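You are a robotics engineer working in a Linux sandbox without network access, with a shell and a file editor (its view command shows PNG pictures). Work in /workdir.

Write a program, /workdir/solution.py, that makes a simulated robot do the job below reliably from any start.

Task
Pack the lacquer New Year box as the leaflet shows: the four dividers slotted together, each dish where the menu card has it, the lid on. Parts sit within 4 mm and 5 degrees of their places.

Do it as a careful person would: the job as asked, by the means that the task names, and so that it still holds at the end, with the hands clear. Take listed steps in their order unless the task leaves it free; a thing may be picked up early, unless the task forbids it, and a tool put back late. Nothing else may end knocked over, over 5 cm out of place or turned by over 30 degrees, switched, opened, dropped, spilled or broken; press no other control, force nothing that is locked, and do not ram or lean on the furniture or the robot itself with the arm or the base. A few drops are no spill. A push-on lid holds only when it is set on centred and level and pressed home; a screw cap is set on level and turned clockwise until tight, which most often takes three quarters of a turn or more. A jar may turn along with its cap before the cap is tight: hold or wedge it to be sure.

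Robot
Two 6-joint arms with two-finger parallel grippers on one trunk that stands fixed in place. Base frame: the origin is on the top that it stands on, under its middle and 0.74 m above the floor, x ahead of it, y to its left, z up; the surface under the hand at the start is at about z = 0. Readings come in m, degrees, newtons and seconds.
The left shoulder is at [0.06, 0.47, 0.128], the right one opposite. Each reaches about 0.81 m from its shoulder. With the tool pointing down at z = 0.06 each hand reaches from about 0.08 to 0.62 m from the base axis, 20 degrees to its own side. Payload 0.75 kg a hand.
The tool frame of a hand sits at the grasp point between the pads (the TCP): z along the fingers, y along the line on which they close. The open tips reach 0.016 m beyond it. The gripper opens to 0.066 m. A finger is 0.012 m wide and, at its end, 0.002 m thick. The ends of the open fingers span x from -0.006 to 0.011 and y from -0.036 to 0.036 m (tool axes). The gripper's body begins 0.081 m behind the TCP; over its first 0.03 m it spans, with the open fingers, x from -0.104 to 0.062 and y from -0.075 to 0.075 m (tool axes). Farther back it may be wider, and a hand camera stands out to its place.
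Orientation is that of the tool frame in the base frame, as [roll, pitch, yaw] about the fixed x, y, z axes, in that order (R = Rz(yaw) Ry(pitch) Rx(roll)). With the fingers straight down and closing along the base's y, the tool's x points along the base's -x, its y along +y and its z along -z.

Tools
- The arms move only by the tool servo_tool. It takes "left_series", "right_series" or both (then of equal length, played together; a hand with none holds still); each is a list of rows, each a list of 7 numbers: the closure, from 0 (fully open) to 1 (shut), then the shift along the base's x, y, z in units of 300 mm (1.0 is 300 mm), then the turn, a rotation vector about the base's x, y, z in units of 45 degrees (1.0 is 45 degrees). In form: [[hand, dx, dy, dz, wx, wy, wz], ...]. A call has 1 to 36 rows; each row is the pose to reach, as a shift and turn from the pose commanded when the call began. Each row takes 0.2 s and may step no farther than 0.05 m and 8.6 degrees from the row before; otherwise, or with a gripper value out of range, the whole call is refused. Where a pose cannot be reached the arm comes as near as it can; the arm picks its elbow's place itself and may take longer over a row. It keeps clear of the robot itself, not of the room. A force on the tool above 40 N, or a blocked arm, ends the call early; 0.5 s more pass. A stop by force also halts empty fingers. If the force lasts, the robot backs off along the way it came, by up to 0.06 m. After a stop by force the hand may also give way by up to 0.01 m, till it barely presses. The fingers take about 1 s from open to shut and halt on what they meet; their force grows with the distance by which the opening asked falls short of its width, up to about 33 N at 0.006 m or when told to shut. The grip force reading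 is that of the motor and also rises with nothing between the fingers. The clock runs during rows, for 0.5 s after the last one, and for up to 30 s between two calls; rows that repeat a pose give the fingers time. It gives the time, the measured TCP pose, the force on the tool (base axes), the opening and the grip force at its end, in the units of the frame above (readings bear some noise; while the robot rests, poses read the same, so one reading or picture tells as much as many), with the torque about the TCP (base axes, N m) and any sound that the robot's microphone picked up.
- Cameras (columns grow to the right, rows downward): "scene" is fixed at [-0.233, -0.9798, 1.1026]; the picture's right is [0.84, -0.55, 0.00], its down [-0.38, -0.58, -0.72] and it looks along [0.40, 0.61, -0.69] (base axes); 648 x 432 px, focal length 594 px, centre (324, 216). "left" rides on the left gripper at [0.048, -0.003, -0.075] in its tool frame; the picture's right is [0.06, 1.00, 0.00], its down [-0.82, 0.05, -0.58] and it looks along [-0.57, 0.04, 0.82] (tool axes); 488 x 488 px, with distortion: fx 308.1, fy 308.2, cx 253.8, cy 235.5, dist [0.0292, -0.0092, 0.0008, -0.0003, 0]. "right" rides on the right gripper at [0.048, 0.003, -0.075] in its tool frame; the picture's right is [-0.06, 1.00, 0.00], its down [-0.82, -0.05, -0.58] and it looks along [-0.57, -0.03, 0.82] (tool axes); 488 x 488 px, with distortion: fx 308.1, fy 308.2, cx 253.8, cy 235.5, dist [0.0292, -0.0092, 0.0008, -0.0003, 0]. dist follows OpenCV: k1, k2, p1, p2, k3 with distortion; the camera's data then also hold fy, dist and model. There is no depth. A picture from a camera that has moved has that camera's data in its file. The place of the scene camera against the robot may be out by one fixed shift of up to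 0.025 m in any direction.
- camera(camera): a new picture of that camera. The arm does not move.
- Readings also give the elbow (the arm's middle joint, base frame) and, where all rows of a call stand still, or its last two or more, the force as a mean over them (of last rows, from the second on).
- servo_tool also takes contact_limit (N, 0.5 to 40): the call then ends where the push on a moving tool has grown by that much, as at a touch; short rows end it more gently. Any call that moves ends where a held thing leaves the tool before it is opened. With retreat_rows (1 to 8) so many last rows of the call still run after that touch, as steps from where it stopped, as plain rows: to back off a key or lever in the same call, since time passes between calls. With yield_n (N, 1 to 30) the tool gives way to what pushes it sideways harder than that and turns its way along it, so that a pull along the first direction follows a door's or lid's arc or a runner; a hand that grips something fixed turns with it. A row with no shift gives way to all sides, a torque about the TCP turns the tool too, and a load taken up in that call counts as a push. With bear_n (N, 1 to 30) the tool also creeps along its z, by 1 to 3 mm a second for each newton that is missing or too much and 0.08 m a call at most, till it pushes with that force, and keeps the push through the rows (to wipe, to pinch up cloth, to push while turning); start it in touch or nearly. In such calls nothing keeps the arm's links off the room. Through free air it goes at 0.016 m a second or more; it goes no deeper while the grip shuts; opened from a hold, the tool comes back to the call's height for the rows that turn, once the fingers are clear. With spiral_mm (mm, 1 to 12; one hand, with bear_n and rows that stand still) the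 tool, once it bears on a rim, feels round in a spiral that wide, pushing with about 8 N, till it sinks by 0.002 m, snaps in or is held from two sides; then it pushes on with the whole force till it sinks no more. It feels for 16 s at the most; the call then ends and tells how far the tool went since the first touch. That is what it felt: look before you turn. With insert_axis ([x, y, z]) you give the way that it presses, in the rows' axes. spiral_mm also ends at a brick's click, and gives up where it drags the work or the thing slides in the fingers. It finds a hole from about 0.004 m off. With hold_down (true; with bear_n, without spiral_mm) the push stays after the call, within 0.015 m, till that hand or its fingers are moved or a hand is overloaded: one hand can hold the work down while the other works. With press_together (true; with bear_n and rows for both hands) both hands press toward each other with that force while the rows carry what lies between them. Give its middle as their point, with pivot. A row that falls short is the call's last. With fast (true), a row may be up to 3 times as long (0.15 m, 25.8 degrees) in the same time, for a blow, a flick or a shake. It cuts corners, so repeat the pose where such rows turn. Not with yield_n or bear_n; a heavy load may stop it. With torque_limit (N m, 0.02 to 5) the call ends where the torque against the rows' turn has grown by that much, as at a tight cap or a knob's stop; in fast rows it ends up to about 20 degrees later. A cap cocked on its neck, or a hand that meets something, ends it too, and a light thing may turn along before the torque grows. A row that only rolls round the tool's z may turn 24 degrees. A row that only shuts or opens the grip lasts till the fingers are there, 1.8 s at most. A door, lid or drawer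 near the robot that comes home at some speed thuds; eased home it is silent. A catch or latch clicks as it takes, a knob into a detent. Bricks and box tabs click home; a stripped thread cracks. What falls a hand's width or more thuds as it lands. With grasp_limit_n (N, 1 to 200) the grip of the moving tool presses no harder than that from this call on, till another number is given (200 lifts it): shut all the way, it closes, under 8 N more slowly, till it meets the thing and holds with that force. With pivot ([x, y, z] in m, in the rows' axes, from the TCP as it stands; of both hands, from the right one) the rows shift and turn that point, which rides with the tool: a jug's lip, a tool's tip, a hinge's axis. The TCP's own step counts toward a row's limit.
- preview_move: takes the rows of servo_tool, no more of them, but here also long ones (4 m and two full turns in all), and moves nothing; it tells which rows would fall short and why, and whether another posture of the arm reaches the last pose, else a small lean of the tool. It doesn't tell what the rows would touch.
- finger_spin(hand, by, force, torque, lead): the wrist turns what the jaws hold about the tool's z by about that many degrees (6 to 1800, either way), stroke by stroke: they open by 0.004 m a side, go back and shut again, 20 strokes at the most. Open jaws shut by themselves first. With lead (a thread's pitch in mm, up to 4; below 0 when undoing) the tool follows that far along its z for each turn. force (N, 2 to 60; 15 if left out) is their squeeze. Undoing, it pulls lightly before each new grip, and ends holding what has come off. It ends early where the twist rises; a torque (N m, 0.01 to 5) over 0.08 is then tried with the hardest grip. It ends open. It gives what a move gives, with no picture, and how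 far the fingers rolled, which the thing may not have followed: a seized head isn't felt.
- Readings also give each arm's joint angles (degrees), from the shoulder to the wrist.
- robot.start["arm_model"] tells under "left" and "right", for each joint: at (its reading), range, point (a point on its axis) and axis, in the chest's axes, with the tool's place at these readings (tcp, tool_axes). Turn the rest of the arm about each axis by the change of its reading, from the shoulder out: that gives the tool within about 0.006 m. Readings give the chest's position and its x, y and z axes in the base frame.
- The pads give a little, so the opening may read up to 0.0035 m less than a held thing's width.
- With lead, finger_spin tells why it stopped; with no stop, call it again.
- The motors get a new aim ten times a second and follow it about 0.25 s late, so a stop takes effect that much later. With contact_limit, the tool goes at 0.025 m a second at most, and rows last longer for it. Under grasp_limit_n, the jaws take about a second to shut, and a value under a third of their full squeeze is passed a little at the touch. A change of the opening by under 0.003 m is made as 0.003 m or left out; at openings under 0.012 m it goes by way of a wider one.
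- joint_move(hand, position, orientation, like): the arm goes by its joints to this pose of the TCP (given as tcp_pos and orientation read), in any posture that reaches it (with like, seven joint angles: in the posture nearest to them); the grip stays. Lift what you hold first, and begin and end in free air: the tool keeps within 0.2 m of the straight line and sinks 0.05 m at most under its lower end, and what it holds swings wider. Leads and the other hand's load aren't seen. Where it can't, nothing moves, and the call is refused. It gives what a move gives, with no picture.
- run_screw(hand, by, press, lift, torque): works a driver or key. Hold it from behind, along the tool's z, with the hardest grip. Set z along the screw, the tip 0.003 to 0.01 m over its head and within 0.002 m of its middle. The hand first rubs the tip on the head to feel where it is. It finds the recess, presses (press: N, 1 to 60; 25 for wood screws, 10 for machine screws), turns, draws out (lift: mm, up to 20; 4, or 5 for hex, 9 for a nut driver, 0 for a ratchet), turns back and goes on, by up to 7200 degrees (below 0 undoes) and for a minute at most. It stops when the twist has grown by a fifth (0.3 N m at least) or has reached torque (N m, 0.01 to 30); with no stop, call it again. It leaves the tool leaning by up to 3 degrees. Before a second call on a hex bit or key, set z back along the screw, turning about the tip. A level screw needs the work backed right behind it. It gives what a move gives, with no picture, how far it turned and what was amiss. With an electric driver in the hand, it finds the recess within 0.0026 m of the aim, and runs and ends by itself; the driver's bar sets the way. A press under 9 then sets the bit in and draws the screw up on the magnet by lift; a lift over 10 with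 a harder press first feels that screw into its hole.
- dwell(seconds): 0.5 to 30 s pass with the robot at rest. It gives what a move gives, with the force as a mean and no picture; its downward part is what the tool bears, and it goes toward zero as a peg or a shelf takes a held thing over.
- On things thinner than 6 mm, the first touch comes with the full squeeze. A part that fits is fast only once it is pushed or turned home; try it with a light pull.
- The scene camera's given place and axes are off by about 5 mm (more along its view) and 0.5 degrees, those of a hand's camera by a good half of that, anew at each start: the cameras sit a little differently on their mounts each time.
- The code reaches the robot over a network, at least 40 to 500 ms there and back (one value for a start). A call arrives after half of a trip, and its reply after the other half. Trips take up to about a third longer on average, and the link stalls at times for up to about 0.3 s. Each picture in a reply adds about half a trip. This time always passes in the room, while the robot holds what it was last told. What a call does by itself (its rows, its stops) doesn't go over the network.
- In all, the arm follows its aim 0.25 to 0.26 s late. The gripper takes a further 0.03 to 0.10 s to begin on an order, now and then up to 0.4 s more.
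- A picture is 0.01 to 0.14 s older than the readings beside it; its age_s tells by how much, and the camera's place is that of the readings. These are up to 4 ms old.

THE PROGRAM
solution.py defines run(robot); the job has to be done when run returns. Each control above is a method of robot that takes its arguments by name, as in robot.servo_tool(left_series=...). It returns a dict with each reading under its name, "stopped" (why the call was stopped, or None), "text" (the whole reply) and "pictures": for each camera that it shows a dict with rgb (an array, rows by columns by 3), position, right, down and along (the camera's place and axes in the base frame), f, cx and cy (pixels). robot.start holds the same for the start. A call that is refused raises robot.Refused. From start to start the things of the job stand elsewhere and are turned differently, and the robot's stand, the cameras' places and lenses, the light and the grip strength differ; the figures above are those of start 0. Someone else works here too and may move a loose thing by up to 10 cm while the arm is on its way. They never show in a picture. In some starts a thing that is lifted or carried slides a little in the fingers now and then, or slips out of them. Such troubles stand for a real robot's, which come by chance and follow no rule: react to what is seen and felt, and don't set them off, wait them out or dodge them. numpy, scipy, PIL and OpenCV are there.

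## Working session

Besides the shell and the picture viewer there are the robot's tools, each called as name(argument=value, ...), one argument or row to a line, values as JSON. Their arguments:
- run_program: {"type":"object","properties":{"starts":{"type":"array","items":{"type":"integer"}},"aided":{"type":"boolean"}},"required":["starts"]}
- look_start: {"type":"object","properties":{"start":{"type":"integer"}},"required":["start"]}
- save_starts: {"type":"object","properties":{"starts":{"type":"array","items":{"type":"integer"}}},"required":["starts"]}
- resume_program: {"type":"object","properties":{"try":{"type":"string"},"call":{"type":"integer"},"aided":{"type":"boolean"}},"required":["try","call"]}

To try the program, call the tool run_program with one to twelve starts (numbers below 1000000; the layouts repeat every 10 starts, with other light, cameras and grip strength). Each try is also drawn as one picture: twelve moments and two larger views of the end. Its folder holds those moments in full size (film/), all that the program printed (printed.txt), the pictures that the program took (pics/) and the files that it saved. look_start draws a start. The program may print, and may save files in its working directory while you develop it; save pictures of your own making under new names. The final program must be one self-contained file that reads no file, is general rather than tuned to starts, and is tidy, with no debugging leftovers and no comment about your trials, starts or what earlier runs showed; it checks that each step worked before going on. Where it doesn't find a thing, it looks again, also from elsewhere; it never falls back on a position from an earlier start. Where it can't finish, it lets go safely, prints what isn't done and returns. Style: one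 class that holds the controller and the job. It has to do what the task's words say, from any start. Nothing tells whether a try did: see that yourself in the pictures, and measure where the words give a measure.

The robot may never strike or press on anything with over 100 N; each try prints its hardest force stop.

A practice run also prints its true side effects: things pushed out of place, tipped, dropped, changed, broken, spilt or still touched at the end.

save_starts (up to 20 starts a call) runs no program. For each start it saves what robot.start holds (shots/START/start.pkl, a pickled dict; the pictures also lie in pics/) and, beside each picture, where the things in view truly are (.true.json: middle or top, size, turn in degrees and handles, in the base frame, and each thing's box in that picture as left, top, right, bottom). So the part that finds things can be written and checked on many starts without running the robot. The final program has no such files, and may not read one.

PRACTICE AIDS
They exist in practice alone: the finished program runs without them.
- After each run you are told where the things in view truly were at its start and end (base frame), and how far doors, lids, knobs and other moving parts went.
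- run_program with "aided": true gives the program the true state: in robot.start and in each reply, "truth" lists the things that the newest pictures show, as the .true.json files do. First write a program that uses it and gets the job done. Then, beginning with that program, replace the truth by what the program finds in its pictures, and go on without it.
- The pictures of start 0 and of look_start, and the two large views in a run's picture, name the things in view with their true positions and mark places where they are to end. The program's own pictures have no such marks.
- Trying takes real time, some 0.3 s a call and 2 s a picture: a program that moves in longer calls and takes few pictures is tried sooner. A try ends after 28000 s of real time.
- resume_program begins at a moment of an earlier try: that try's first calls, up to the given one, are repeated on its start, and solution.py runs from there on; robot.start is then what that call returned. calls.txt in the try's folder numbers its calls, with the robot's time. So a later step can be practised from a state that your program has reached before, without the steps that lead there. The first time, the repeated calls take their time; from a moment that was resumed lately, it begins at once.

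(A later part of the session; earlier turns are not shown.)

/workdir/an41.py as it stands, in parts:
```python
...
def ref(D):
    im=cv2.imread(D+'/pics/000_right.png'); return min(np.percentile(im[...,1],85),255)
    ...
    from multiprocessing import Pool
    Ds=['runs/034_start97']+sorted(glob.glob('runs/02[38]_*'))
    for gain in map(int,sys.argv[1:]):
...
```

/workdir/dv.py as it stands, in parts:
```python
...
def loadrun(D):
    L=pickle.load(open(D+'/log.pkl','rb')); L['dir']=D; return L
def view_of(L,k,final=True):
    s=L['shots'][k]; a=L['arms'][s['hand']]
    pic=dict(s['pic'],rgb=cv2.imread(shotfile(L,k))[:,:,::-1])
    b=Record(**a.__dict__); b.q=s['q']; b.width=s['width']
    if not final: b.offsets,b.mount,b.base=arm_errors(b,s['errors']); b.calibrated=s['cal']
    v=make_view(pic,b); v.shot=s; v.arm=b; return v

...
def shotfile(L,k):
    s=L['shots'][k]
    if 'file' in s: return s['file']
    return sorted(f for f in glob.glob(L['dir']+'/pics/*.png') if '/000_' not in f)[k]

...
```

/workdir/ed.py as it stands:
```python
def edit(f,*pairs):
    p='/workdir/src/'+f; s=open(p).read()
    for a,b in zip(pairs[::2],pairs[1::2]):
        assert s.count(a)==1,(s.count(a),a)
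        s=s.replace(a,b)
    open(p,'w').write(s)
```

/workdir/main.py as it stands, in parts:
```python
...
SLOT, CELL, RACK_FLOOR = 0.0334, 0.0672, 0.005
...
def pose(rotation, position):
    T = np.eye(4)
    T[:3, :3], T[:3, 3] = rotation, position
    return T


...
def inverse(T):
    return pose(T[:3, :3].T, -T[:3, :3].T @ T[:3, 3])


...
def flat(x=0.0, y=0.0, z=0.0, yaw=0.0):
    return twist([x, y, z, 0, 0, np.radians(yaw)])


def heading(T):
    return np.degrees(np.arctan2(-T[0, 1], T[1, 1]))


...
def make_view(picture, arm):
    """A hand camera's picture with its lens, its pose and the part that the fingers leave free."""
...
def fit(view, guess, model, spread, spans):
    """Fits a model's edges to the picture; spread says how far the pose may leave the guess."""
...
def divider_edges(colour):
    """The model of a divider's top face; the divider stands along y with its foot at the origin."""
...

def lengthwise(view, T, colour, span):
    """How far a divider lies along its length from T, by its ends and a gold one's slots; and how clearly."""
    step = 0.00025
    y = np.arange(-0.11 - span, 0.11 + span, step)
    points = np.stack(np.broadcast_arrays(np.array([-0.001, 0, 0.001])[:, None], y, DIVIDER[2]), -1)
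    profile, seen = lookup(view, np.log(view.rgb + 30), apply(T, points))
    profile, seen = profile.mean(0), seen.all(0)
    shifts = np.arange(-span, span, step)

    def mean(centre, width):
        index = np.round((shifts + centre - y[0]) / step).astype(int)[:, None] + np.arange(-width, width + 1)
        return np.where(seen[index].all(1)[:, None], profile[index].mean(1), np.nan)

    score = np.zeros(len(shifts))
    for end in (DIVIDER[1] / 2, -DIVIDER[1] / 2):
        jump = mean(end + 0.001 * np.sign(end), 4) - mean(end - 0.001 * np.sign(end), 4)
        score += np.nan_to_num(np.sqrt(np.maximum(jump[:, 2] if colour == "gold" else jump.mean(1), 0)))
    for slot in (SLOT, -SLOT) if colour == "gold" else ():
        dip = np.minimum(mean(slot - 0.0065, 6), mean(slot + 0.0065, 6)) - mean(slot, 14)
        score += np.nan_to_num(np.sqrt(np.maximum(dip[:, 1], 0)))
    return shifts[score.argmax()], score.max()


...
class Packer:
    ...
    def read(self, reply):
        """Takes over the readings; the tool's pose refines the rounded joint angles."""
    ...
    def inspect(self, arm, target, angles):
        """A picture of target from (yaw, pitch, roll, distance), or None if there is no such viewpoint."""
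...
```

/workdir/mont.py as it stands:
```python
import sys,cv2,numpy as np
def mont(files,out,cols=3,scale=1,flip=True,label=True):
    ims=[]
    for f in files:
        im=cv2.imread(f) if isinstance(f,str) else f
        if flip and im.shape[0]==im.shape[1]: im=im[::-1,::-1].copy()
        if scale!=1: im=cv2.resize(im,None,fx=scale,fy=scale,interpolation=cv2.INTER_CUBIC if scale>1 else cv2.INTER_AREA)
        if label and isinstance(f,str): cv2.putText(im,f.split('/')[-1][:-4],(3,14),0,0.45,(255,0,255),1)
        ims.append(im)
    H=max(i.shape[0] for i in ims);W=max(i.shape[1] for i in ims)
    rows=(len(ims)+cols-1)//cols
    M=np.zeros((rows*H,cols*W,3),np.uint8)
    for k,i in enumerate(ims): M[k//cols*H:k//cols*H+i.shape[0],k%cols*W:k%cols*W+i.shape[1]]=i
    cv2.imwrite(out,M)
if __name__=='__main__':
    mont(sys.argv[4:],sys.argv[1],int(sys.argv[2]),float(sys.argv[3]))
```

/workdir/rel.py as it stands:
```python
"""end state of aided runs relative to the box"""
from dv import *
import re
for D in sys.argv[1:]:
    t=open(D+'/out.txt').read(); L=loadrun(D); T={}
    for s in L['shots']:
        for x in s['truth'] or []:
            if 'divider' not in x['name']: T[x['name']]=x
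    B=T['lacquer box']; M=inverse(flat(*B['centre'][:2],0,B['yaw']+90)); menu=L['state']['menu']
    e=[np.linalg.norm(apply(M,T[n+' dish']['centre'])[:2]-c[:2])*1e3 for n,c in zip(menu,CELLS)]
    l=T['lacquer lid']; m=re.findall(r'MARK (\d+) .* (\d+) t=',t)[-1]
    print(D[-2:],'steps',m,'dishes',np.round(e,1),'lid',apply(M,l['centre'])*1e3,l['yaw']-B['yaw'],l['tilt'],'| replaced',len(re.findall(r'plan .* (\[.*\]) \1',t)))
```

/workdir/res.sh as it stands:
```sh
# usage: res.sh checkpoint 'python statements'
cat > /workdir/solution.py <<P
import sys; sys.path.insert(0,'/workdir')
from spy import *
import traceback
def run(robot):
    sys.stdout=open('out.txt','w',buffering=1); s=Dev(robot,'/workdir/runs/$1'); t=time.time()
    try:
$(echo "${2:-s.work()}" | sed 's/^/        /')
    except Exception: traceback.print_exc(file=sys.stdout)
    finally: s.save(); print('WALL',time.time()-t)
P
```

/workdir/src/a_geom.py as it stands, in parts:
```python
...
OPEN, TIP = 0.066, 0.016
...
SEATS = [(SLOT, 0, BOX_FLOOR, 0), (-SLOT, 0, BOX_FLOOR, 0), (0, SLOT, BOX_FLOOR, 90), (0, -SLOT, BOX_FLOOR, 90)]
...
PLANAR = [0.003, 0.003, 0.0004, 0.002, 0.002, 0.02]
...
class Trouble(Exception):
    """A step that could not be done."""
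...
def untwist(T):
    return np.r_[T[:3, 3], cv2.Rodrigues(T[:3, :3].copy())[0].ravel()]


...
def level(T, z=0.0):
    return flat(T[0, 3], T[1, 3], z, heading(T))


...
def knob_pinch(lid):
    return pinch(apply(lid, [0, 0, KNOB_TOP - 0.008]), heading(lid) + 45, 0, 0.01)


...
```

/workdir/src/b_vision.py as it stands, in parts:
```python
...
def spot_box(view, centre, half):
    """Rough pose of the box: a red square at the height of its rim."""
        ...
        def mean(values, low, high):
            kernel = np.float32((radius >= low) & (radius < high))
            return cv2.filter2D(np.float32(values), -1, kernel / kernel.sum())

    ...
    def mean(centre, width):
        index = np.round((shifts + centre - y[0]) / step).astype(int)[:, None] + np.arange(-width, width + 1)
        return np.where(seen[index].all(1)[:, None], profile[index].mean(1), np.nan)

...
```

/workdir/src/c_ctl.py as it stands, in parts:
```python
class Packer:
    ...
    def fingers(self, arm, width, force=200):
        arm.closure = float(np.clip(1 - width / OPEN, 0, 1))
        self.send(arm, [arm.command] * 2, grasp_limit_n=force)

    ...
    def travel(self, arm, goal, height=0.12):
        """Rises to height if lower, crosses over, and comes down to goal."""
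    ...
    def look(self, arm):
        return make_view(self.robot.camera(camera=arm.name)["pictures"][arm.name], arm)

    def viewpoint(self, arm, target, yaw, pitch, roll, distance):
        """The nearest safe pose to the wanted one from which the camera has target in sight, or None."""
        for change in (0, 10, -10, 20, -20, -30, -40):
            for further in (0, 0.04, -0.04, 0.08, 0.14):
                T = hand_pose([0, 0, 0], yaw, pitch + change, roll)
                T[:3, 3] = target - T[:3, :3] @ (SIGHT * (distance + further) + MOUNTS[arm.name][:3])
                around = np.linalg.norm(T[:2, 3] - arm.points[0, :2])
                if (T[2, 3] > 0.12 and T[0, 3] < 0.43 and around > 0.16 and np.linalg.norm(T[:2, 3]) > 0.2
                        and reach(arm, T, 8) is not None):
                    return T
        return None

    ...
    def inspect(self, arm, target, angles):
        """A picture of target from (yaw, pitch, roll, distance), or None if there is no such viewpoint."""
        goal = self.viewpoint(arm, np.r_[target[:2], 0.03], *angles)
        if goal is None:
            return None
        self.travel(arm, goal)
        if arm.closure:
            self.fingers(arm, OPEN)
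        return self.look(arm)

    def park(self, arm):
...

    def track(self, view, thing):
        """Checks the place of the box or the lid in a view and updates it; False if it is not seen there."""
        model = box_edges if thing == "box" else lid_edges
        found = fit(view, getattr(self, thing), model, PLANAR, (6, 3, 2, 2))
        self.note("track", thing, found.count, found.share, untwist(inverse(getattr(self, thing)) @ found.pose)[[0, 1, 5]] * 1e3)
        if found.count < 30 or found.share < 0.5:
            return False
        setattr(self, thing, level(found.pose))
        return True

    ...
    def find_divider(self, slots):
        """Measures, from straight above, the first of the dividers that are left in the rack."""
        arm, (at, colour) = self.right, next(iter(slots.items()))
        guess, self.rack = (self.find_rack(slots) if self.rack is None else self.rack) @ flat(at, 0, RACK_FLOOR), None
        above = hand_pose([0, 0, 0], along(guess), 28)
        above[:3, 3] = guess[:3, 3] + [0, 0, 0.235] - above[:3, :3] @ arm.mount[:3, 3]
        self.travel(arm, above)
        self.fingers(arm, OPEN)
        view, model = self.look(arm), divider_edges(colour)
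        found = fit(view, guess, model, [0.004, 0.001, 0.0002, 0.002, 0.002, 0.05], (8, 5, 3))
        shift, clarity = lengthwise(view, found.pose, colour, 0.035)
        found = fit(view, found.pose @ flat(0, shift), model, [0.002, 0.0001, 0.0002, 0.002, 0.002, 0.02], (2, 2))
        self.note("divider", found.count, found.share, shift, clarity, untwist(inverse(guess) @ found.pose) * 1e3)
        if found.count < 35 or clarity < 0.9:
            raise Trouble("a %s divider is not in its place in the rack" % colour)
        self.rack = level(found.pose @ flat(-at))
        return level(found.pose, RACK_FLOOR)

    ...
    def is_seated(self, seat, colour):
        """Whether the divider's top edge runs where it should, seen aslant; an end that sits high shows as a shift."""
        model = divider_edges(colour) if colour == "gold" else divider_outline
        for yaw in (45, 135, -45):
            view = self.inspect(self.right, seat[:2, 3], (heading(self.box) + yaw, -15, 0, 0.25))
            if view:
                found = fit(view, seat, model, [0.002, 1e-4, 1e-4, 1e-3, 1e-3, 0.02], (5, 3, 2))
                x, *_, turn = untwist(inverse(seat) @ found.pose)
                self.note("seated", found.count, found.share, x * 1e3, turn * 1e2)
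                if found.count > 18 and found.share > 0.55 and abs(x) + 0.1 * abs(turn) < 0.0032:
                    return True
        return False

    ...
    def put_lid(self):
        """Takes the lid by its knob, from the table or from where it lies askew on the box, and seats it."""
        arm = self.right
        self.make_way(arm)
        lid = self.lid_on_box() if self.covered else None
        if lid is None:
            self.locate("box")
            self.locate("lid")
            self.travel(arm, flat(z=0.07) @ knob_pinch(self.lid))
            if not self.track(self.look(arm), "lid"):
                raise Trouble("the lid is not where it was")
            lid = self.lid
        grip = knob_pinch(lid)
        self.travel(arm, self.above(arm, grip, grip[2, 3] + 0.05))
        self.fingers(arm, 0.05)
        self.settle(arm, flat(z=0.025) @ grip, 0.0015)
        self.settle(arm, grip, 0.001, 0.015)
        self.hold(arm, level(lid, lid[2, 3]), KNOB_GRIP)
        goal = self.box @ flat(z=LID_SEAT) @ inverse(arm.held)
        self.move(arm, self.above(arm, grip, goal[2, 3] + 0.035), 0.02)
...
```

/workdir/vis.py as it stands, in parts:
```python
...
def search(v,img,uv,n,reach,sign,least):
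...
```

```bash
cd /workdir; for d in runs/037_*; do echo $d; grep "TROUBLE\|Stopped\|MOVED\|Trace\|Error\| right \[\|lid on box\|track lid\|WALL" $d/out.txt | cut -c1-170 | head -40; done; python3 rel.py runs/037_start211 runs/037_start223 runs/037_start97
```

```text
runs/037_start211
23 right [2.2 2.3 2.8 2.5 2.  2.5 0.8 2.  7.5 2.3 2.2]
293 plan roe right [0.16 0.07] [ 0.4  -0.23] -25 (73, 13.6) (-62, 3.2)
376 plan lotus root right [0.16 0.07] [ 0.42 -0.16] -25 (73, 13.6) (28, 3.2)
457 plan kelp right [0.16 0.07] [ 0.44 -0.1 ] -25 (73, 13.6) (28, 3.2)
501 plan omelette right [0.25 0.04] [ 0.34 -0.21] -25 (58, 8.0) (-62, 3.2)
545 plan omelette right [ 0.34 -0.21] [ 0.34 -0.21] -25 (-62, 0.8) (-62, 3.2)
607 plan prawn right [0.23 0.05] [ 0.36 -0.14] 0 (73, 15.2) (28, 4.0)
651 plan prawn right [ 0.36 -0.14] [ 0.36 -0.14] -25 (28, 2.8) (28, 3.3)
685 plan fish cake right [ 0.16 -0.02] [ 0.38 -0.08] -25 (73, 13.6) (28, 3.2)
762 plan pea right [0.23 0.05] [ 0.28 -0.19] 15 (-2, 14.6) (28, 2.2)
845 plan chestnut right [0.23 0.05] [ 0.3  -0.12] -25 (73, 13.6) (118, 3.2)
889 plan bean right [0.34 0.03] [ 0.31 -0.06] -25 (73, 8.2) (118, 3.2)
931 track lid 100 1.0 [-0.08  0.4   1.26]
934 track lid 55 0.9821 [-0.21 -0.51 -0.66]
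972 lid on box 0.4137 95 1.0 [-0.17 -0.07 -0.18  0.49 -0.95 -1.26]
WALL 1019.4155192375183
runs/037_start223
23 right [2.  2.6 1.8 2.6 1.5 1.8 1.6 2.1 2.9 1.4 1.8]
314 TROUBLE the roe dish is not where it was
377 plan roe right [0.28 0.  ] [ 0.4  -0.22] -25 (71, 7.9) (-34, 3.2)
462 plan lotus root right [ 0.28 -0.  ] [ 0.39 -0.15] -25 (87, 12.1) (57, 3.2)
506 plan kelp right [0.42 0.02] [ 0.38 -0.08] -25 (57, 8.2) (57, 3.2)
543 plan kelp right [ 0.38 -0.08] [ 0.38 -0.08] -25 (57, 0.6) (57, 3.2)
587 plan omelette right [0.26 0.08] [ 0.34 -0.23] -25 (72, 13.6) (-33, 3.2)
663 plan prawn right [ 0.28 -0.  ] [ 0.33 -0.16] 0 (72, 12.7) (57, 4.0)
671 TROUBLE the right hand did not get to its place
675 plan prawn right [0.28 0.  ] [ 0.33 -0.16] 0 (72, 14.0) (57, 4.0)
719 plan fish cake right [0.2  0.01] [ 0.31 -0.09] -25 (72, 10.8) (57, 3.2)
807 plan pea right [0.25 0.04] [ 0.27 -0.24] -25 (72, 13.6) (-123, 3.2)
855 plan chestnut right [0.16 0.15] [ 0.26 -0.17] -25 (87, 13.6) (147, 3.2)
906 plan bean right [0.35 0.05] [ 0.25 -0.11] -25 (57, 13.6) (147, 3.2)
953 track lid 87 1.0 [0.04 0.23 0.49]
956 track lid 51 0.9444 [-0.36  0.1  -0.46]
987 lid on box 0.4549 93 1.0 [ 0.47  0.2  -0.13 -2.12 -3.22  0.89]
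WALL 1140.6157994270325
runs/037_start226
29 right [2.7 2.5 2.2 4.3 1.3 2.4 1.5 1.8 2.2 1.3 2.7]
38 TROUBLE a gold divider is not in its place in the rack
45 TROUBLE a gold divider is not in its place in the rack
52 TROUBLE a gold divider is not in its place in the rack
59 TROUBLE a gold divider is not in its place in the rack
66 TROUBLE a gold divider is not in its place in the rack
73 TROUBLE a gold divider is not in its place in the rack
Stopped: a gold divider is not in its place in the rack. Not done: fit divider 1, fit divider 2, fit divider 3, fit divider 4, fill cell 3 of the menu card, fill cell 2 o
WALL 97.78053975105286
runs/037_start97
25 right [1.8 1.2 2.8 2.6 1.3 1.4 1.1 1.4 0.8 0.6]
299 plan roe right [ 0.18 -0.01] [ 0.4 -0.2] -25 (89, 8.2) (-31, 3.2)
374 plan lotus root right [ 0.18 -0.01] [ 0.38 -0.13] -25 (89, 8.2) (59, 3.2)
415 plan lotus root right [ 0.38 -0.13] [ 0.38 -0.13] -15 (-16, 1.2) (44, 2.0)
489 plan kelp right [ 0.18 -0.01] [ 0.36 -0.07] -25 (89, 8.2) (59, 3.2)
532 plan omelette right [0.17 0.07] [ 0.33 -0.21] -25 (74, 13.6) (-31, 3.2)
602 plan prawn right [0.17 0.06] [ 0.32 -0.15] 0 (74, 15.2) (59, 4.0)
646 plan fish cake right [0.26 0.03] [ 0.3  -0.08] -25 (74, 8.2) (59, 3.2)
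684 plan fish cake right [ 0.3  -0.08] [ 0.3  -0.08] -25 (59, 1.5) (59, 3.2)
719 plan fish cake right [ 0.3  -0.08] [ 0.3  -0.08] -15 (134, 0.7) (74, 2.0)
798 plan pea right [0.25 0.04] [ 0.27 -0.23] -25 (74, 8.2) (-121, 3.2)
877 plan chestnut right [0.25 0.04] [ 0.25 -0.16] -25 (74, 8.2) (149, 3.2)
922 plan bean right [0.35 0.02] [ 0.23 -0.1 ] -25 (89, 9.9) (149, 3.2)
958 plan bean right [ 0.23 -0.1 ] [ 0.23 -0.1 ] -25 (149, 0.7) (149, 3.2)
992 track lid 108 1.0 [ 0.18 -0.09 -0.  ]
995 track lid 18 0.6923 [-0.37  0.41 -0.57]
995 TROUBLE the lid is not where it was
1001 track lid 100 0.9174 [ 0.09  0.1  -0.65]
1004 track lid 14 0.7368 [-0.29  0.21  1.15]
1004 TROUBLE the lid is not where it was
1010 track lid 75 0.75 [-0.16 -0.27  1.24]
1013 track lid 29 0.7838 [-0.16  0.48 -1.58]
1013 TROUBLE the lid is not where it was
1019 track lid 108 1.0 [ 0.22  0.23 -0.97]
1022 track lid 19 0.8261 [-0.23  0.2  -0.19]
1022 TROUBLE the lid is not where it was
1028 track lid 108 1.0 [-0.12 -0.09  0.08]
1031 track lid 24 0.8571 [-0.6   0.68  0.69]
1031 TROUBLE the lid is not where it was
1037 track lid 105 0.9633 [ 0.02 -0.06 -0.4 ]
1040 track lid 11 0.9167 [-0.45  0.47  0.58]
1040 TROUBLE the lid is not where it was
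Stopped: the lid is not where it was. Not done: put the lid on.
WALL 1120.774512052536
11 steps ('17', '972') dishes [2.5 1.3 2.3 1.2 1.  1.2 2.6 1.2 0.7] lid [ 0.  0. 64.] 0.0 0 | replaced 2
23 steps ('17', '987') dishes [1.9 1.3 2.2 0.8 1.  1.6 0.3 2.  2.5] lid [ 0.98 -0.19 64.  ] 0.0 0 | replaced 1
97 steps ('16', '988') dishes [2.5 2.9 2.5 1.9 1.4 1.8 1.7 1.5 0.5] lid [  80.95 -295.36   18.  ] -14.0 0 | replaced 4
```

```bash
cd /workdir; grep "rack\|divider " runs/037_start226/out.txt | cut -c1-150 | head; ls runs/037_start226/s0[3]*.png; python3 mont.py /tmp/m.png 2 1.5 $(ls runs/037_start226/s03[5-9]*.png | tail -2) runs/037_start97/s995_r.png $(ls runs/037_start97/s03*.png | sed -n 2p)
```

```text
33 track box 106 0.6667 [ 0.03  0.41 -0.41]
35 rack 0.5666 [ 0.25 -0.42] 3.0
38 divider 36 0.45 0.0028 0.4559 [ -1.26   2.75   0.01  -0.    -0.01 -18.67]
38 TROUBLE a gold divider is not in its place in the rack
40 track box 102 0.6538 [-0.05 -0.21  0.34]
42 rack 0.482 [ 0.25 -0.42] 3.0
45 divider 35 0.4375 0.0028 0.2425 [ -1.37   2.75   0.     0.    -0.01 -19.89]
45 TROUBLE a gold divider is not in its place in the rack
47 track box 102 0.6415 [ 0.01 -0.09 -0.92]
49 rack 0.4946 [ 0.25 -0.42] 3.0
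runs/037_start226/s031_r.png
runs/037_start226/s033_r.png
runs/037_start226/s035_r.png
runs/037_start226/s038_r.png
```

View /tmp/m.png

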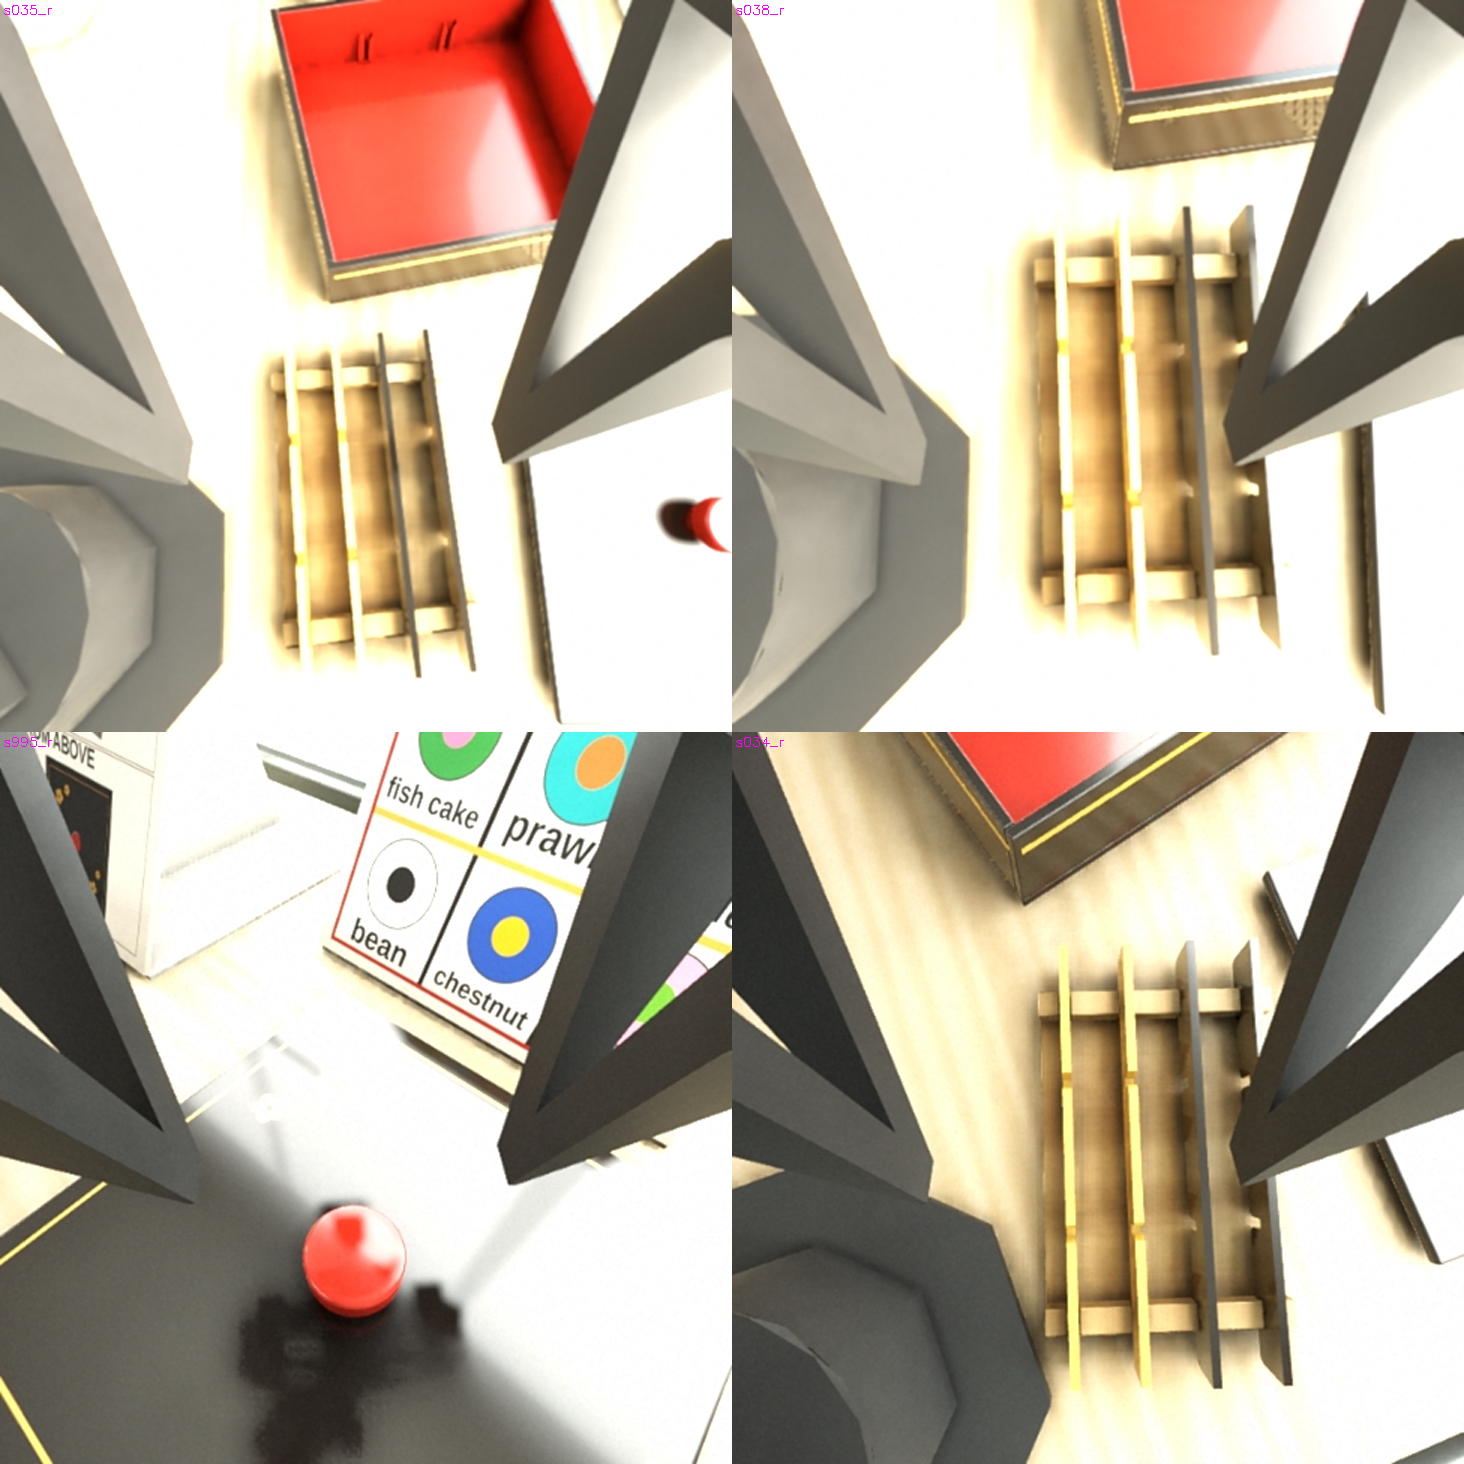

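```bash
cd /workdir; cat > an44.py <<'P'
from dv import *
import main,inspect,re
from an41 import ref
SRC=inspect.getsource(main.lengthwise)
def var(e):
    d=dict(main.__dict__); exec(SRC.replace('np.maximum(dip[:, 1], 0)','np.maximum(%s, 0)'%e),d); return d['lengthwise']
V=[var('dip[:, 1]'),var('dip.max(1)'),var('dip[:, 1:].sum(1)')]
rows=[]
for D in ['runs/037_start226','runs/037_start97']+sorted(glob.glob('runs/02[38]_*')):
    L=loadrun(D); txt=open(D+'/out.txt').read(); ns=[int(x) for x in re.findall(r'^(\d+) divider ',txt,re.M)][:4]
    rack=re.search(r'rack \S+ \[(.*?)\] (\S+)',txt)
    for i,n in enumerate(ns):
        k=[s['n'] for s in L['shots']].index(n); s=L['shots'][k]; col='gold' if i<2 or '226' in D else 'black'
        out=[]
        for gain in (0,330):
            a=Record(**L['arms']['right'].__dict__); a.q,a.width=s['q'],s['width']; im=cv2.imread(shotfile(L,k))[:,:,::-1].astype(np.float32)
            if gain and '226' not in D: im=np.minimum(im*gain/ref(D),255)
            v=make_view(dict(s['pic'],rgb=im),a); guess=flat(*v.T[:2,3],RACK_FLOOR,heading(v.tool)+90)
            f=fit(v,guess,divider_edges(col),[0.004,0.001,0.0002,0.002,0.002,0.05],(8,5,3))
            r=[w(v,f.pose,col,0.035) for w in V]
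            g=fit(v,f.pose@flat(0,r[1][0]),divider_edges(col),[0.002,0.0001,0.0002,0.002,0.002,0.02],(2,2))
            out+=[g.count]+[x[0]*1e3 for x in r]+[x[1] for x in r]+[*(inverse(guess)@g.pose)[:1,3]*1e3]
        rows.append(out+[col=='gold'])
        if len(rows)<7 or abs(out[10]-out[1])>1.2 or abs(out[2]-out[1])>.8 or abs(out[7]-out[15])>.7: print(D[-3:],col,np.array(out))
R=np.array(rows)[4:]
for g in(1,0):
    A=R[R[:,-1]==g]; print('gold' if g else 'black','min',A.min(0)[[0,4,5,6,8,12,13,14]],'dshift',abs(A[:,[2,3,9,10,11]]-A[:,[1]]).max(0))
P
python3 an44.py
```

```text
226 gold [38.   -3.75 -4.25 -4.25  0.45  1.6   1.63  3.41 38.   -3.75 -4.25 -4.25  0.45  1.6   1.63  3.41]
226 gold [30.   -1.5  -2.25 -2.25  0.24  1.42  1.44  0.43 30.   -1.5  -2.25 -2.25  0.24  1.42  1.44  0.43]
226 gold [34.   -0.25 -0.75 -0.75  0.3   1.43  1.46  0.32 34.   -0.25 -0.75 -0.75  0.3   1.43  1.46  0.32]
226 gold [33.   -5.5  -5.25 -5.25  0.24  1.39  1.4   0.13 33.   -5.5  -5.25 -5.25  0.24  1.39  1.4   0.13]
t97 gold [71.   -3.25 -3.25 -3.25  1.66  2.02  2.34  0.32 44.   -3.5  -3.25 -3.25  1.08  1.98  2.06  0.56]
t97 gold [67.   -0.5  -0.5  -0.5   1.63  2.07  2.38 -0.53 39.   -1.25 -0.5  -0.5   0.77  1.8   1.87 -0.28]
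t79 black [ 10.   -12.25 -12.25 -12.25   0.44   0.44   0.44   0.17  37.    34.75  34.75  34.75   0.5    0.5    0.5    3.95]
gold min [64.    1.35  1.78  2.14 32.    0.35  1.6   1.61] dshift [ 0.25  0.25 21.25  0.75  0.75]
black min [10.    0.44  0.44  0.44 37.    0.5   0.5   0.5 ] dshift [ 0.  0. 47. 47. 47.]
```

```bash
cd /workdir; cat > /tmp/e4.py <<'P'
from ed import edit
edit('b_vision.py',"np.maximum(dip[:, 1], 0)","np.maximum(dip.max(1), 0)")
edit('c_ctl.py',"found.count < 35 or clarity < 0.9","found.count < 25 or clarity < 0.9",
"    def track(self, view, thing):","    def track(self, view, thing, least=30):",
"if found.count < 30 or found.share < 0.5:","if found.count < least or found.share < 0.5:",
"""            if not self.track(self.look(arm), "lid"):
                raise Trouble("the lid is not where it was")
""","""            views = (self.look_from(arm, flat(z=height) @ knob_pinch(self.lid)) for height in (0.07, 0.11))
            if not any(self.track(view, "lid", 15) for view in views):
                raise Trouble("the lid is not where it was")
""",
"""            self.travel(arm, flat(z=0.07) @ knob_pinch(self.lid))
""","",
"""        goal = self.viewpoint(arm, np.r_[target[:2], 0.03], *angles)
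        if goal is None:
            return None
        self.travel(arm, goal)
        if arm.closure:
            self.fingers(arm, OPEN)
        return self.look(arm)
""","""        goal = self.viewpoint(arm, np.r_[target[:2], 0.03], *angles)
        return None if goal is None else self.look_from(arm, goal)
""",
"""    def viewpoint(self""","""    def look_from(self, arm, goal):
        self.travel(arm, goal)
        if arm.closure:
            self.fingers(arm, OPEN)
        return self.look(arm)

    def viewpoint(self""",
"""        self.travel(arm, above)
        self.fingers(arm, OPEN)
        view, model = self.look(arm), divider_edges(colour)
""","""        view, model = self.look_from(arm, above), divider_edges(colour)
""")
P
PYTHONPATH=/workdir python3 /tmp/e4.py; sh build.sh; grep MARK runs/037_start226/out.txt; grep MARK runs/037_start97/out.txt | tail -1; sh res.sh 037_start226/ck_survey.pkl
```

```text
MARK 1 find the box and the lid 29 t=63
MARK 2 read the menu card 31 t=69
MARK 16 check the dishes 988 t=1248
```

resume_program(
  try="037_start226",
  call=31,
  aided=true,
)

```text
start 226: the program ran to its end; ended at 519 s after 294 calls; force stops 0; side effects: none; picture: runs/038_start226/film.png
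truly, at the start (base frame, m): lacquer box middle [0.324, -0.166, 0.026], turned -81.0 degrees; gold divider middle [0.209, -0.421, 0.017], turned -88.0 degrees; black divider middle [0.269, -0.42, 0.017], turned -88.0 degrees; gold divider middle [0.239, -0.421, 0.017], turned -88.0 degrees; black divider middle [0.299, -0.419, 0.017], turned -88.0 degrees; bean dish middle [0.354, 0.03, 0.019], turned -77.0 degrees; chestnut dish middle [0.208, 0.219, 0.019], turned -88.0 degrees; pea dish middle [0.432, 0.141, 0.019], turned -3.0 degrees; fish cake dish middle [0.23, 0.019, 0.019], turned 24.0 degrees; prawn dish middle [0.432, 0.217, 0.019], turned 64.0 degrees; omelette dish middle [0.144, 0.049, 0.019], turned 146.0 degrees; kelp dish middle [0.426, 0.016, 0.019], turned 162.0 degrees; lotus root dish middle [0.309, 0.229, 0.019], turned 153.0 degrees; roe dish middle [0.279, 0.111, 0.019], turned -110.0 degrees; lacquer lid middle [0.46, -0.452, 0.018], turned -93.0 degrees; leaflet middle [0.597, 0.01, 0.133], turned -86.0 degrees
truly, at the end (base frame, m): lacquer box middle [0.323, -0.161, 0.026], turned -82.0 degrees; gold divider middle [0.357, -0.155, 0.018], turned -82.0 degrees; black divider middle [0.269, -0.42, 0.017], turned -88.0 degrees; gold divider middle [0.239, -0.421, 0.017], turned -88.0 degrees; black divider middle [0.299, -0.419, 0.017], turned -88.0 degrees; bean dish middle [0.354, 0.03, 0.019], turned -77.0 degrees; chestnut dish middle [0.208, 0.219, 0.019], turned -88.0 degrees; pea dish middle [0.432, 0.141, 0.019], turned -3.0 degrees; fish cake dish middle [0.23, 0.019, 0.019], turned 24.0 degrees; prawn dish middle [0.432, 0.217, 0.019], turned 64.0 degrees; omelette dish middle [0.144, 0.049, 0.019], turned 146.0 degrees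; kelp dish middle [0.426, 0.016, 0.019], turned 162.0 degrees; lotus root dish middle [0.309, 0.229, 0.019], turned 153.0 degrees; roe dish middle [0.279, 0.111, 0.019], turned -110.0 degrees; lacquer lid middle [0.46, -0.452, 0.018], turned -93.0 degrees; divider rack middle [0.253, -0.42, 0.008], turned -88.0 degrees
```

```bash
cd /workdir; d=$(ls -dt runs/*_start226 | head -1); echo $d; grep "TROUBLE\|Stopped\|MOVED\|Trace\|Error\|MARK\|lid on box\|track lid\|WALL\|TRUE.*dish\|seated" $d/out.txt | cut -c1-150 | head -70; sh res.sh 037_start97/ck_16.pkl
```

```text
runs/038_start226
85 seated 37 0.4625 0.1639 -0.1606
87 seated 35 0.4375 -0.5299 -0.1335
90 seated 33 0.4125 0.7621 -0.4093
90 TROUBLE a divider is not down in its guides
130 seated 38 0.475 0.3008 -0.2102
132 seated 32 0.4 -0.8381 0.0474
135 seated 36 0.45 0.845 -0.3062
135 TROUBLE a divider is not down in its guides
175 seated 35 0.4375 0.164 -0.2145
177 seated 37 0.4625 -1.169 0.0268
180 seated 35 0.4375 0.6401 -0.595
180 TROUBLE a divider is not down in its guides
225 seated 36 0.45 0.4243 -0.3586
227 seated 37 0.4625 -0.5939 -0.1286
230 seated 39 0.4875 0.8718 -0.5743
230 TROUBLE a divider is not down in its guides
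274 seated 38 0.475 0.1888 -0.2957
276 seated 36 0.45 -0.6431 0.1693
279 seated 32 0.4 0.389 -0.6077
279 TROUBLE a divider is not down in its guides
319 seated 36 0.45 0.3275 -0.2488
321 seated 38 0.475 -0.6752 -0.1886
324 seated 37 0.4625 0.7722 -0.4736
324 TROUBLE a divider is not down in its guides
Stopped: a divider is not down in its guides. Not done: fit divider 1, fit divider 2, fit divider 3, fit divider 4, fill cell 3 of the menu card, fill
WALL 345.3216757774353
```

resume_program(
  try="037_start97",
  call=988,
  aided=true,
)

```text
start 97: the program ran to its end; ended at 1302 s after 38 calls; force stops 0; side effects: none; picture: runs/039_start97/film.png
truly, at the start (base frame, m): lacquer box middle [0.31, -0.148, 0.026], turned -76.0 degrees; gold divider middle [0.209, -0.41, 0.017], turned -109.0 degrees; black divider middle [0.266, -0.43, 0.017], turned -109.0 degrees; gold divider middle [0.238, -0.42, 0.017], turned -109.0 degrees; black divider middle [0.294, -0.439, 0.017], turned -109.0 degrees; bean dish middle [0.342, 0.023, 0.019], turned -79.0 degrees; chestnut dish middle [0.249, 0.213, 0.019], turned -73.0 degrees; pea dish middle [0.442, 0.136, 0.019], turned -21.0 degrees; fish cake dish middle [0.253, 0.029, 0.019], turned 29.0 degrees; prawn dish middle [0.421, 0.249, 0.019], turned 58.0 degrees; omelette dish middle [0.16, 0.068, 0.019], turned 88.0 degrees; kelp dish middle [0.463, 0.041, 0.019], turned 157.0 degrees; lotus root dish middle [0.333, 0.234, 0.019], turned -148.0 degrees; roe dish middle [0.343, 0.141, 0.019], turned -152.0 degrees; lacquer lid middle [0.46, -0.415, 0.018], turned -90.0 degrees; leaflet middle [0.609, -0.008, 0.133], turned -91.0 degrees
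truly, at the end (base frame, m): lacquer box middle [0.31, -0.148, 0.026], turned -76.0 degrees; bean dish middle [0.23, -0.1, 0.025], turned -19.0 degrees; pea dish middle [0.262, -0.23, 0.025], turned 160.0 degrees; prawn dish middle [0.311, -0.147, 0.025], turned 31.0 degrees; kelp dish middle [0.359, -0.064, 0.025], turned 97.0 degrees; lotus root dish middle [0.377, -0.129, 0.025], turned 159.0 degrees; roe dish middle [0.394, -0.197, 0.025], turned 58.0 degrees; lacquer lid middle [0.311, -0.147, 0.064], turned -76.0 degrees; divider rack middle [0.252, -0.425, 0.008], turned -109.0 degrees; spinner nut middle [0.237, 0.45, 0.013], turned -90.0 degrees; shaft collar middle [0.237, 0.53, 0.006], turned -90.0 degrees; fan propeller middle [0.439, 0.465, 0.016], turned -90.0 degrees; menu card middle [0.666, -0.377, 0.107], turned -92.0 degrees; fan frame middle [0.357, 0.7, 0.045], turned -90.0 degrees; square wooden lid middle [0.287, -0.77, 0.021], turned -90.0 degrees
```

```bash
cd /workdir; d=$(ls -dt runs/*_start97 | head -1); echo $d; grep -v "settle\|approach" $d/out.txt | cut -c1-150 | head -30; cp final_v1.py solution.py
```

```text
runs/039_start97
990 track box 122 0.7485 [ 0.19  0.2  -1.99]
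992 track lid 108 1.0 [0.34 0.26 0.51]
995 track lid 16 0.6667 [-0.51  0.13 -1.12]
1002 width 0.031
1017 lower -0.004 [-0.05 -0.44 -4.56 -5.14  2.56  1.54]
1025 lid on box 0.3318 73 0.7849 [ 0.7   0.54  0.1  -3.47 -1.98 -0.81]
MARK 17 put the lid on 1025 t=1298
   TRUE lacquer lid [ 1.21  0.73 64.  ] 0 tilt 0 [0.046, 0.082]
WALL 39.571645975112915
```

```bash
cd /workdir; cat > an45.py <<'P'
from dv import *
import re
rows=[]
for D in ['runs/038_start226','runs/037_start97']+sorted(glob.glob('runs/02[138]_*')):
    L=loadrun(D); txt=open(D+'/out.txt').read(); N=[s['n'] for s in L['shots']]
    num=0; box=None
    for line in txt.split('\n'):
        if line.startswith('MARK') and 'divider' in line: num+=1
        m=re.match(r'(\d+) seated (\S+) (\S+) (\S+) (\S+)',line)
        if m and num<2:
            k=N.index(int(m[1])); j=k
            while ('\n%d track box'%N[j]) not in txt: j-=1
            v=view_of(L,j); sc,g=spot_box(v,(0.35,-0.2),0.5); box=level(fit(v,g,box_edges,[0.02]*3+[0.08]*3,(30,18,10,6,3,2,2)).pose)
            box=level(fit(v,box,box_edges,PLANAR,(6,3,2,2)).pose)
            v=view_of(L,k); seat=box@flat(*SEATS[num]); r=[]
            for model in(divider_edges('gold'),divider_outline):
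                f=fit(v,seat,model,[0.002,1e-4,1e-4,1e-3,1e-3,0.02],(5,3,2)); x,*_,t=untwist(inverse(seat)@f.pose); r+=[f.count,f.share,x*1e3,t*1e2]
            rows.append(r)
            if len(rows)<4 or r[5]<.7 or abs(r[6])+abs(r[7])>2.2 or abs(r[2])+abs(r[3])>2.5: print(D[-3:],m[1],np.array(r))
R=np.array(rows); print(len(R),R.mean(0),R.std(0))
P
python3 an45.py
```

```text
226 85 [37.    0.46  0.17 -0.13 16.    0.4   1.76 -0.59]
226 87 [35.    0.44 -0.51  0.01 39.    0.97 -0.71  0.01]
226 90 [35.    0.44  0.77 -0.34 11.    0.28  2.29  0.69]
226 130 [39.    0.49  0.29 -0.23 19.    0.47  1.86 -0.63]
226 135 [33.    0.41  0.87 -0.37 11.    0.28  2.29  0.61]
226 175 [35.    0.44  0.21 -0.15 23.    0.57  1.77 -0.56]
226 180 [34.    0.42  0.66 -0.54 10.    0.25  2.21  0.52]
226 225 [37.    0.46  0.41 -0.38 17.    0.42  2.1  -0.79]
226 230 [37.    0.46  0.88 -0.56 11.    0.28  2.45  0.39]
226 274 [37.    0.46  0.19 -0.28 26.    0.65  1.78 -0.55]
226 279 [33.    0.41  0.37 -0.63 10.    0.25  1.99  0.43]
226 319 [37.    0.46  0.33 -0.26 17.    0.42  1.98 -0.68]
226 324 [36.    0.45  0.78 -0.48  7.    0.17  2.21  0.39]
t97 78 [45.    0.56  0.29 -0.19 16.    0.4   1.21 -0.27]
t97 131 [65.    0.81  0.59 -0.18 20.    0.5   1.13 -0.19]
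t50 77 [64.    0.8   0.17 -0.01 11.    0.28  1.2  -0.59]
t50 126 [59.    0.74 -0.48 -0.23 13.    0.33  0.4  -0.84]
t51 80 [66.    0.82  0.58  0.1  12.    0.3   2.03 -0.63]
t51 133 [63.    0.79  0.05  0.08 11.    0.28  1.32 -0.69]
t52 104 [64.    0.8   0.91  0.01 14.    0.35  1.7  -0.42]
t52 154 [67.    0.84  0.09  0.06 16.    0.4   0.78 -0.32]
t53 102 [66.    0.82  0.91 -0.05 11.    0.28  1.6  -1.16]
t53 150 [68.    0.85 -0.83 -0.01 11.    0.28  0.04 -0.9 ]
t54 96 [59.    0.74  0.95 -0.27 16.    0.4   1.94 -1.14]
t55 75 [61.    0.76  0.54 -0.16 11.    0.28  0.99 -0.86]
t55 124 [57.    0.71 -0.41 -0.32 11.    0.28  0.26 -0.56]
t56 80 [66.    0.82  1.21  0.17 12.    0.3   1.85 -0.09]
t56 126 [66.    0.82  0.07  0.14 14.    0.35  0.6  -0.11]
t57 82 [66.    0.82  0.08  0.15 24.    0.6   0.47 -0.06]
t58 79 [65.    0.81  1.16 -0.25 11.    0.28  2.01 -0.52]
t58 128 [71.    0.89  0.29 -0.07 13.    0.33  1.01 -0.33]
t59 102 [68.    0.85  0.91  0.03 16.    0.4   1.56 -0.19]
t59 154 [60.    0.75  0.51 -0.2  27.    0.68  0.98 -0.57]
t60 77 [71.    0.89  0.33  0.09 11.    0.28  0.97 -0.32]
t60 136 [60.    0.87  1.64  0.08 26.    0.76  2.55 -0.04]
t60 189 [66.    0.82  0.91  0.16 15.    0.38  1.77 -0.23]
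t60 245 [66.    0.82  0.19 -0.08 23.    0.57  1.49 -0.  ]
t61 78 [65.    0.81  0.73  0.26 13.    0.33  1.61 -0.35]
t61 132 [65.    0.94  1.58  0.27 28.    0.82  2.89 -0.11]
t61 197 [68.    0.85  1.51 -0.13 12.    0.3   2.72 -0.63]
t61 250 [66.    0.82  1.17 -0.13 22.    0.55  2.83 -0.28]
t62 92 [65.    0.81  0.3   0.31 16.    0.4   1.08 -0.22]
t62 148 [61.    0.85  1.33  0.38 29.    0.83  2.6   0.05]
t62 199 [68.    0.85  1.18  0.06 16.    0.4   2.17 -0.43]
t62 249 [64.    0.8   0.36  0.05 21.    0.53  1.86 -0.04]
t63 154 [63.    0.88  1.13  0.43 31.    0.89  2.19  0.15]
t63 202 [61.    0.76  1.1   0.17 20.    0.5   1.63 -0.52]
t63 255 [70.    0.88  0.7   0.33 23.    0.57  2.02  0.41]
t65 76 [69.    0.86  0.35 -0.03 22.    0.55  1.18 -0.62]
t65 127 [58.    0.83  1.4   0.23 28.    0.85  2.94 -0.32]
t65 177 [62.    0.78  0.37  0.45 15.    0.38  1.38 -0.62]
t65 222 [54.    0.68  1.12  0.55 20.    0.5   3.12  0.26]
t66 81 [62.    0.78  0.38  0.   26.    0.65  0.7  -0.34]
t66 176 [61.    0.76  1.41  0.06 19.    0.47  1.88 -0.11]
t67 76 [68.    0.85  0.99 -0.12 23.    0.57  1.54 -0.49]
t67 126 [59.    0.84  1.94 -0.01 30.    0.91  2.99 -0.26]
t67 181 [63.    0.79  1.58  0.09 15.    0.38  2.37 -0.34]
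t67 228 [65.    0.81  1.52  0.07 24.    0.6   2.71  0.13]
t68 82 [67.    0.84  1.    0.03 12.    0.3   1.72 -0.29]
t68 180 [66.    0.82  0.3  -0.25 13.    0.33  1.16 -0.51]
t68 236 [60.    0.75  0.9  -0.17 23.    0.57  2.   -0.19]
t70 75 [58.    0.72  0.49  0.26 25.    0.62  1.06 -0.46]
t70 128 [67.    0.84 -0.02  0.22 22.    0.55  0.53 -0.47]
t71 79 [63.    0.79  0.66 -0.11 15.    0.38  1.5  -0.53]
t71 130 [66.    0.82 -0.2  -0.02 17.    0.42  0.65 -0.53]
t72 78 [61.    0.76  0.72  0.18 15.    0.38  1.46 -0.26]
t73 100 [69.    0.86  1.01  0.3  10.    0.25  1.93 -0.04]
t73 149 [69.    0.86  0.44  0.09  9.    0.23  0.77 -0.94]
t74 89 [64.    0.8   0.51 -0.27 16.    0.4   1.34 -0.85]
t74 135 [66.    0.82 -0.13 -0.16 26.    0.65  0.64 -0.78]
t75 83 [64.    0.8   1.02  0.26 11.    0.28  1.84 -0.19]
t75 129 [64.    0.8   0.11  0.02 13.    0.33  0.91 -0.29]
t76 78 [64.    0.8   0.88  0.44 12.    0.3   2.25 -0.72]
t77 74 [63.    0.79  1.16  0.16 15.    0.38  1.88 -0.48]
t77 131 [69.    0.86  0.31  0.08 19.    0.47  0.99 -0.46]
t78 87 [68.    0.85  1.09  0.13 16.    0.4   1.72 -0.07]
t79 143 [65.    0.81  1.05  0.03 11.    0.28  2.15 -0.55]
t79 198 [64.    0.8  -0.14  0.17 13.    0.33  0.1  -1.34]
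93 [58.29  0.74  0.53  0.   19.59  0.5   1.39 -0.32] [11.91  0.15  0.62  0.23  7.97  0.22  0.94  0.39]
```

```bash
cd /workdir; cat > /tmp/e5.py <<'P'
from ed import edit
edit('c_ctl.py','''        model = divider_edges(colour) if colour == "gold" else divider_outline
''','''        model, share = (divider_edges(colour), 0.4) if colour == "gold" else (divider_outline, 0.55)
''',"found.count > 18 and found.share > 0.55 and","found.count > 18 and found.share > share and")
P
PYTHONPATH=/workdir python3 /tmp/e5.py; sh build.sh; sh res.sh 037_start226/ck_survey.pkl
```

```text
(no output)
```

resume_program(
  try="037_start226",
  call=31,
  aided=true,
)

```text
start 226: the program ran to its end; ended at 1192 s after 1027 calls; force stops 0; side effects: none; picture: runs/040_start226/film.png
truly, at the start (base frame, m): lacquer box middle [0.324, -0.166, 0.026], turned -81.0 degrees; gold divider middle [0.209, -0.421, 0.017], turned -88.0 degrees; black divider middle [0.269, -0.42, 0.017], turned -88.0 degrees; gold divider middle [0.239, -0.421, 0.017], turned -88.0 degrees; black divider middle [0.299, -0.419, 0.017], turned -88.0 degrees; bean dish middle [0.354, 0.03, 0.019], turned -77.0 degrees; chestnut dish middle [0.208, 0.219, 0.019], turned -88.0 degrees; pea dish middle [0.432, 0.141, 0.019], turned -3.0 degrees; fish cake dish middle [0.23, 0.019, 0.019], turned 24.0 degrees; prawn dish middle [0.432, 0.217, 0.019], turned 64.0 degrees; omelette dish middle [0.144, 0.049, 0.019], turned 146.0 degrees; kelp dish middle [0.426, 0.016, 0.019], turned 162.0 degrees; lotus root dish middle [0.309, 0.229, 0.019], turned 153.0 degrees; roe dish middle [0.279, 0.111, 0.019], turned -110.0 degrees; lacquer lid middle [0.46, -0.452, 0.018], turned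 -93.0 degrees; leaflet middle [0.597, 0.01, 0.133], turned -86.0 degrees
truly, at the end (base frame, m): lacquer box middle [0.326, -0.164, 0.026], turned -81.0 degrees; gold divider middle [0.359, -0.159, 0.018], turned -81.0 degrees; black divider middle [0.321, -0.131, 0.018], turned -171.0 degrees; gold divider middle [0.292, -0.169, 0.018], turned -81.0 degrees; black divider middle [0.331, -0.198, 0.018], turned -171.0 degrees; bean dish middle [0.249, -0.107, 0.025], turned 13.0 degrees; chestnut dish middle [0.26, -0.174, 0.025], turned -13.0 degrees; pea dish middle [0.27, -0.241, 0.025], turned 42.0 degrees; fish cake dish middle [0.316, -0.097, 0.025], turned 9.0 degrees; prawn dish middle [0.326, -0.164, 0.025], turned -41.0 degrees; omelette dish middle [0.336, -0.229, 0.025], turned 26.0 degrees; kelp dish middle [0.383, -0.086, 0.025], turned 132.0 degrees; lotus root dish middle [0.392, -0.154, 0.025], turned 91.0 degrees; roe dish middle [0.404, -0.219, 0.025], turned 145.0 degrees; lacquer lid middle [0.326, -0.163, 0.064], turned -81.0 degrees; divider rack middle [0.255, -0.42, 0.008], turned -88.0 degrees
```

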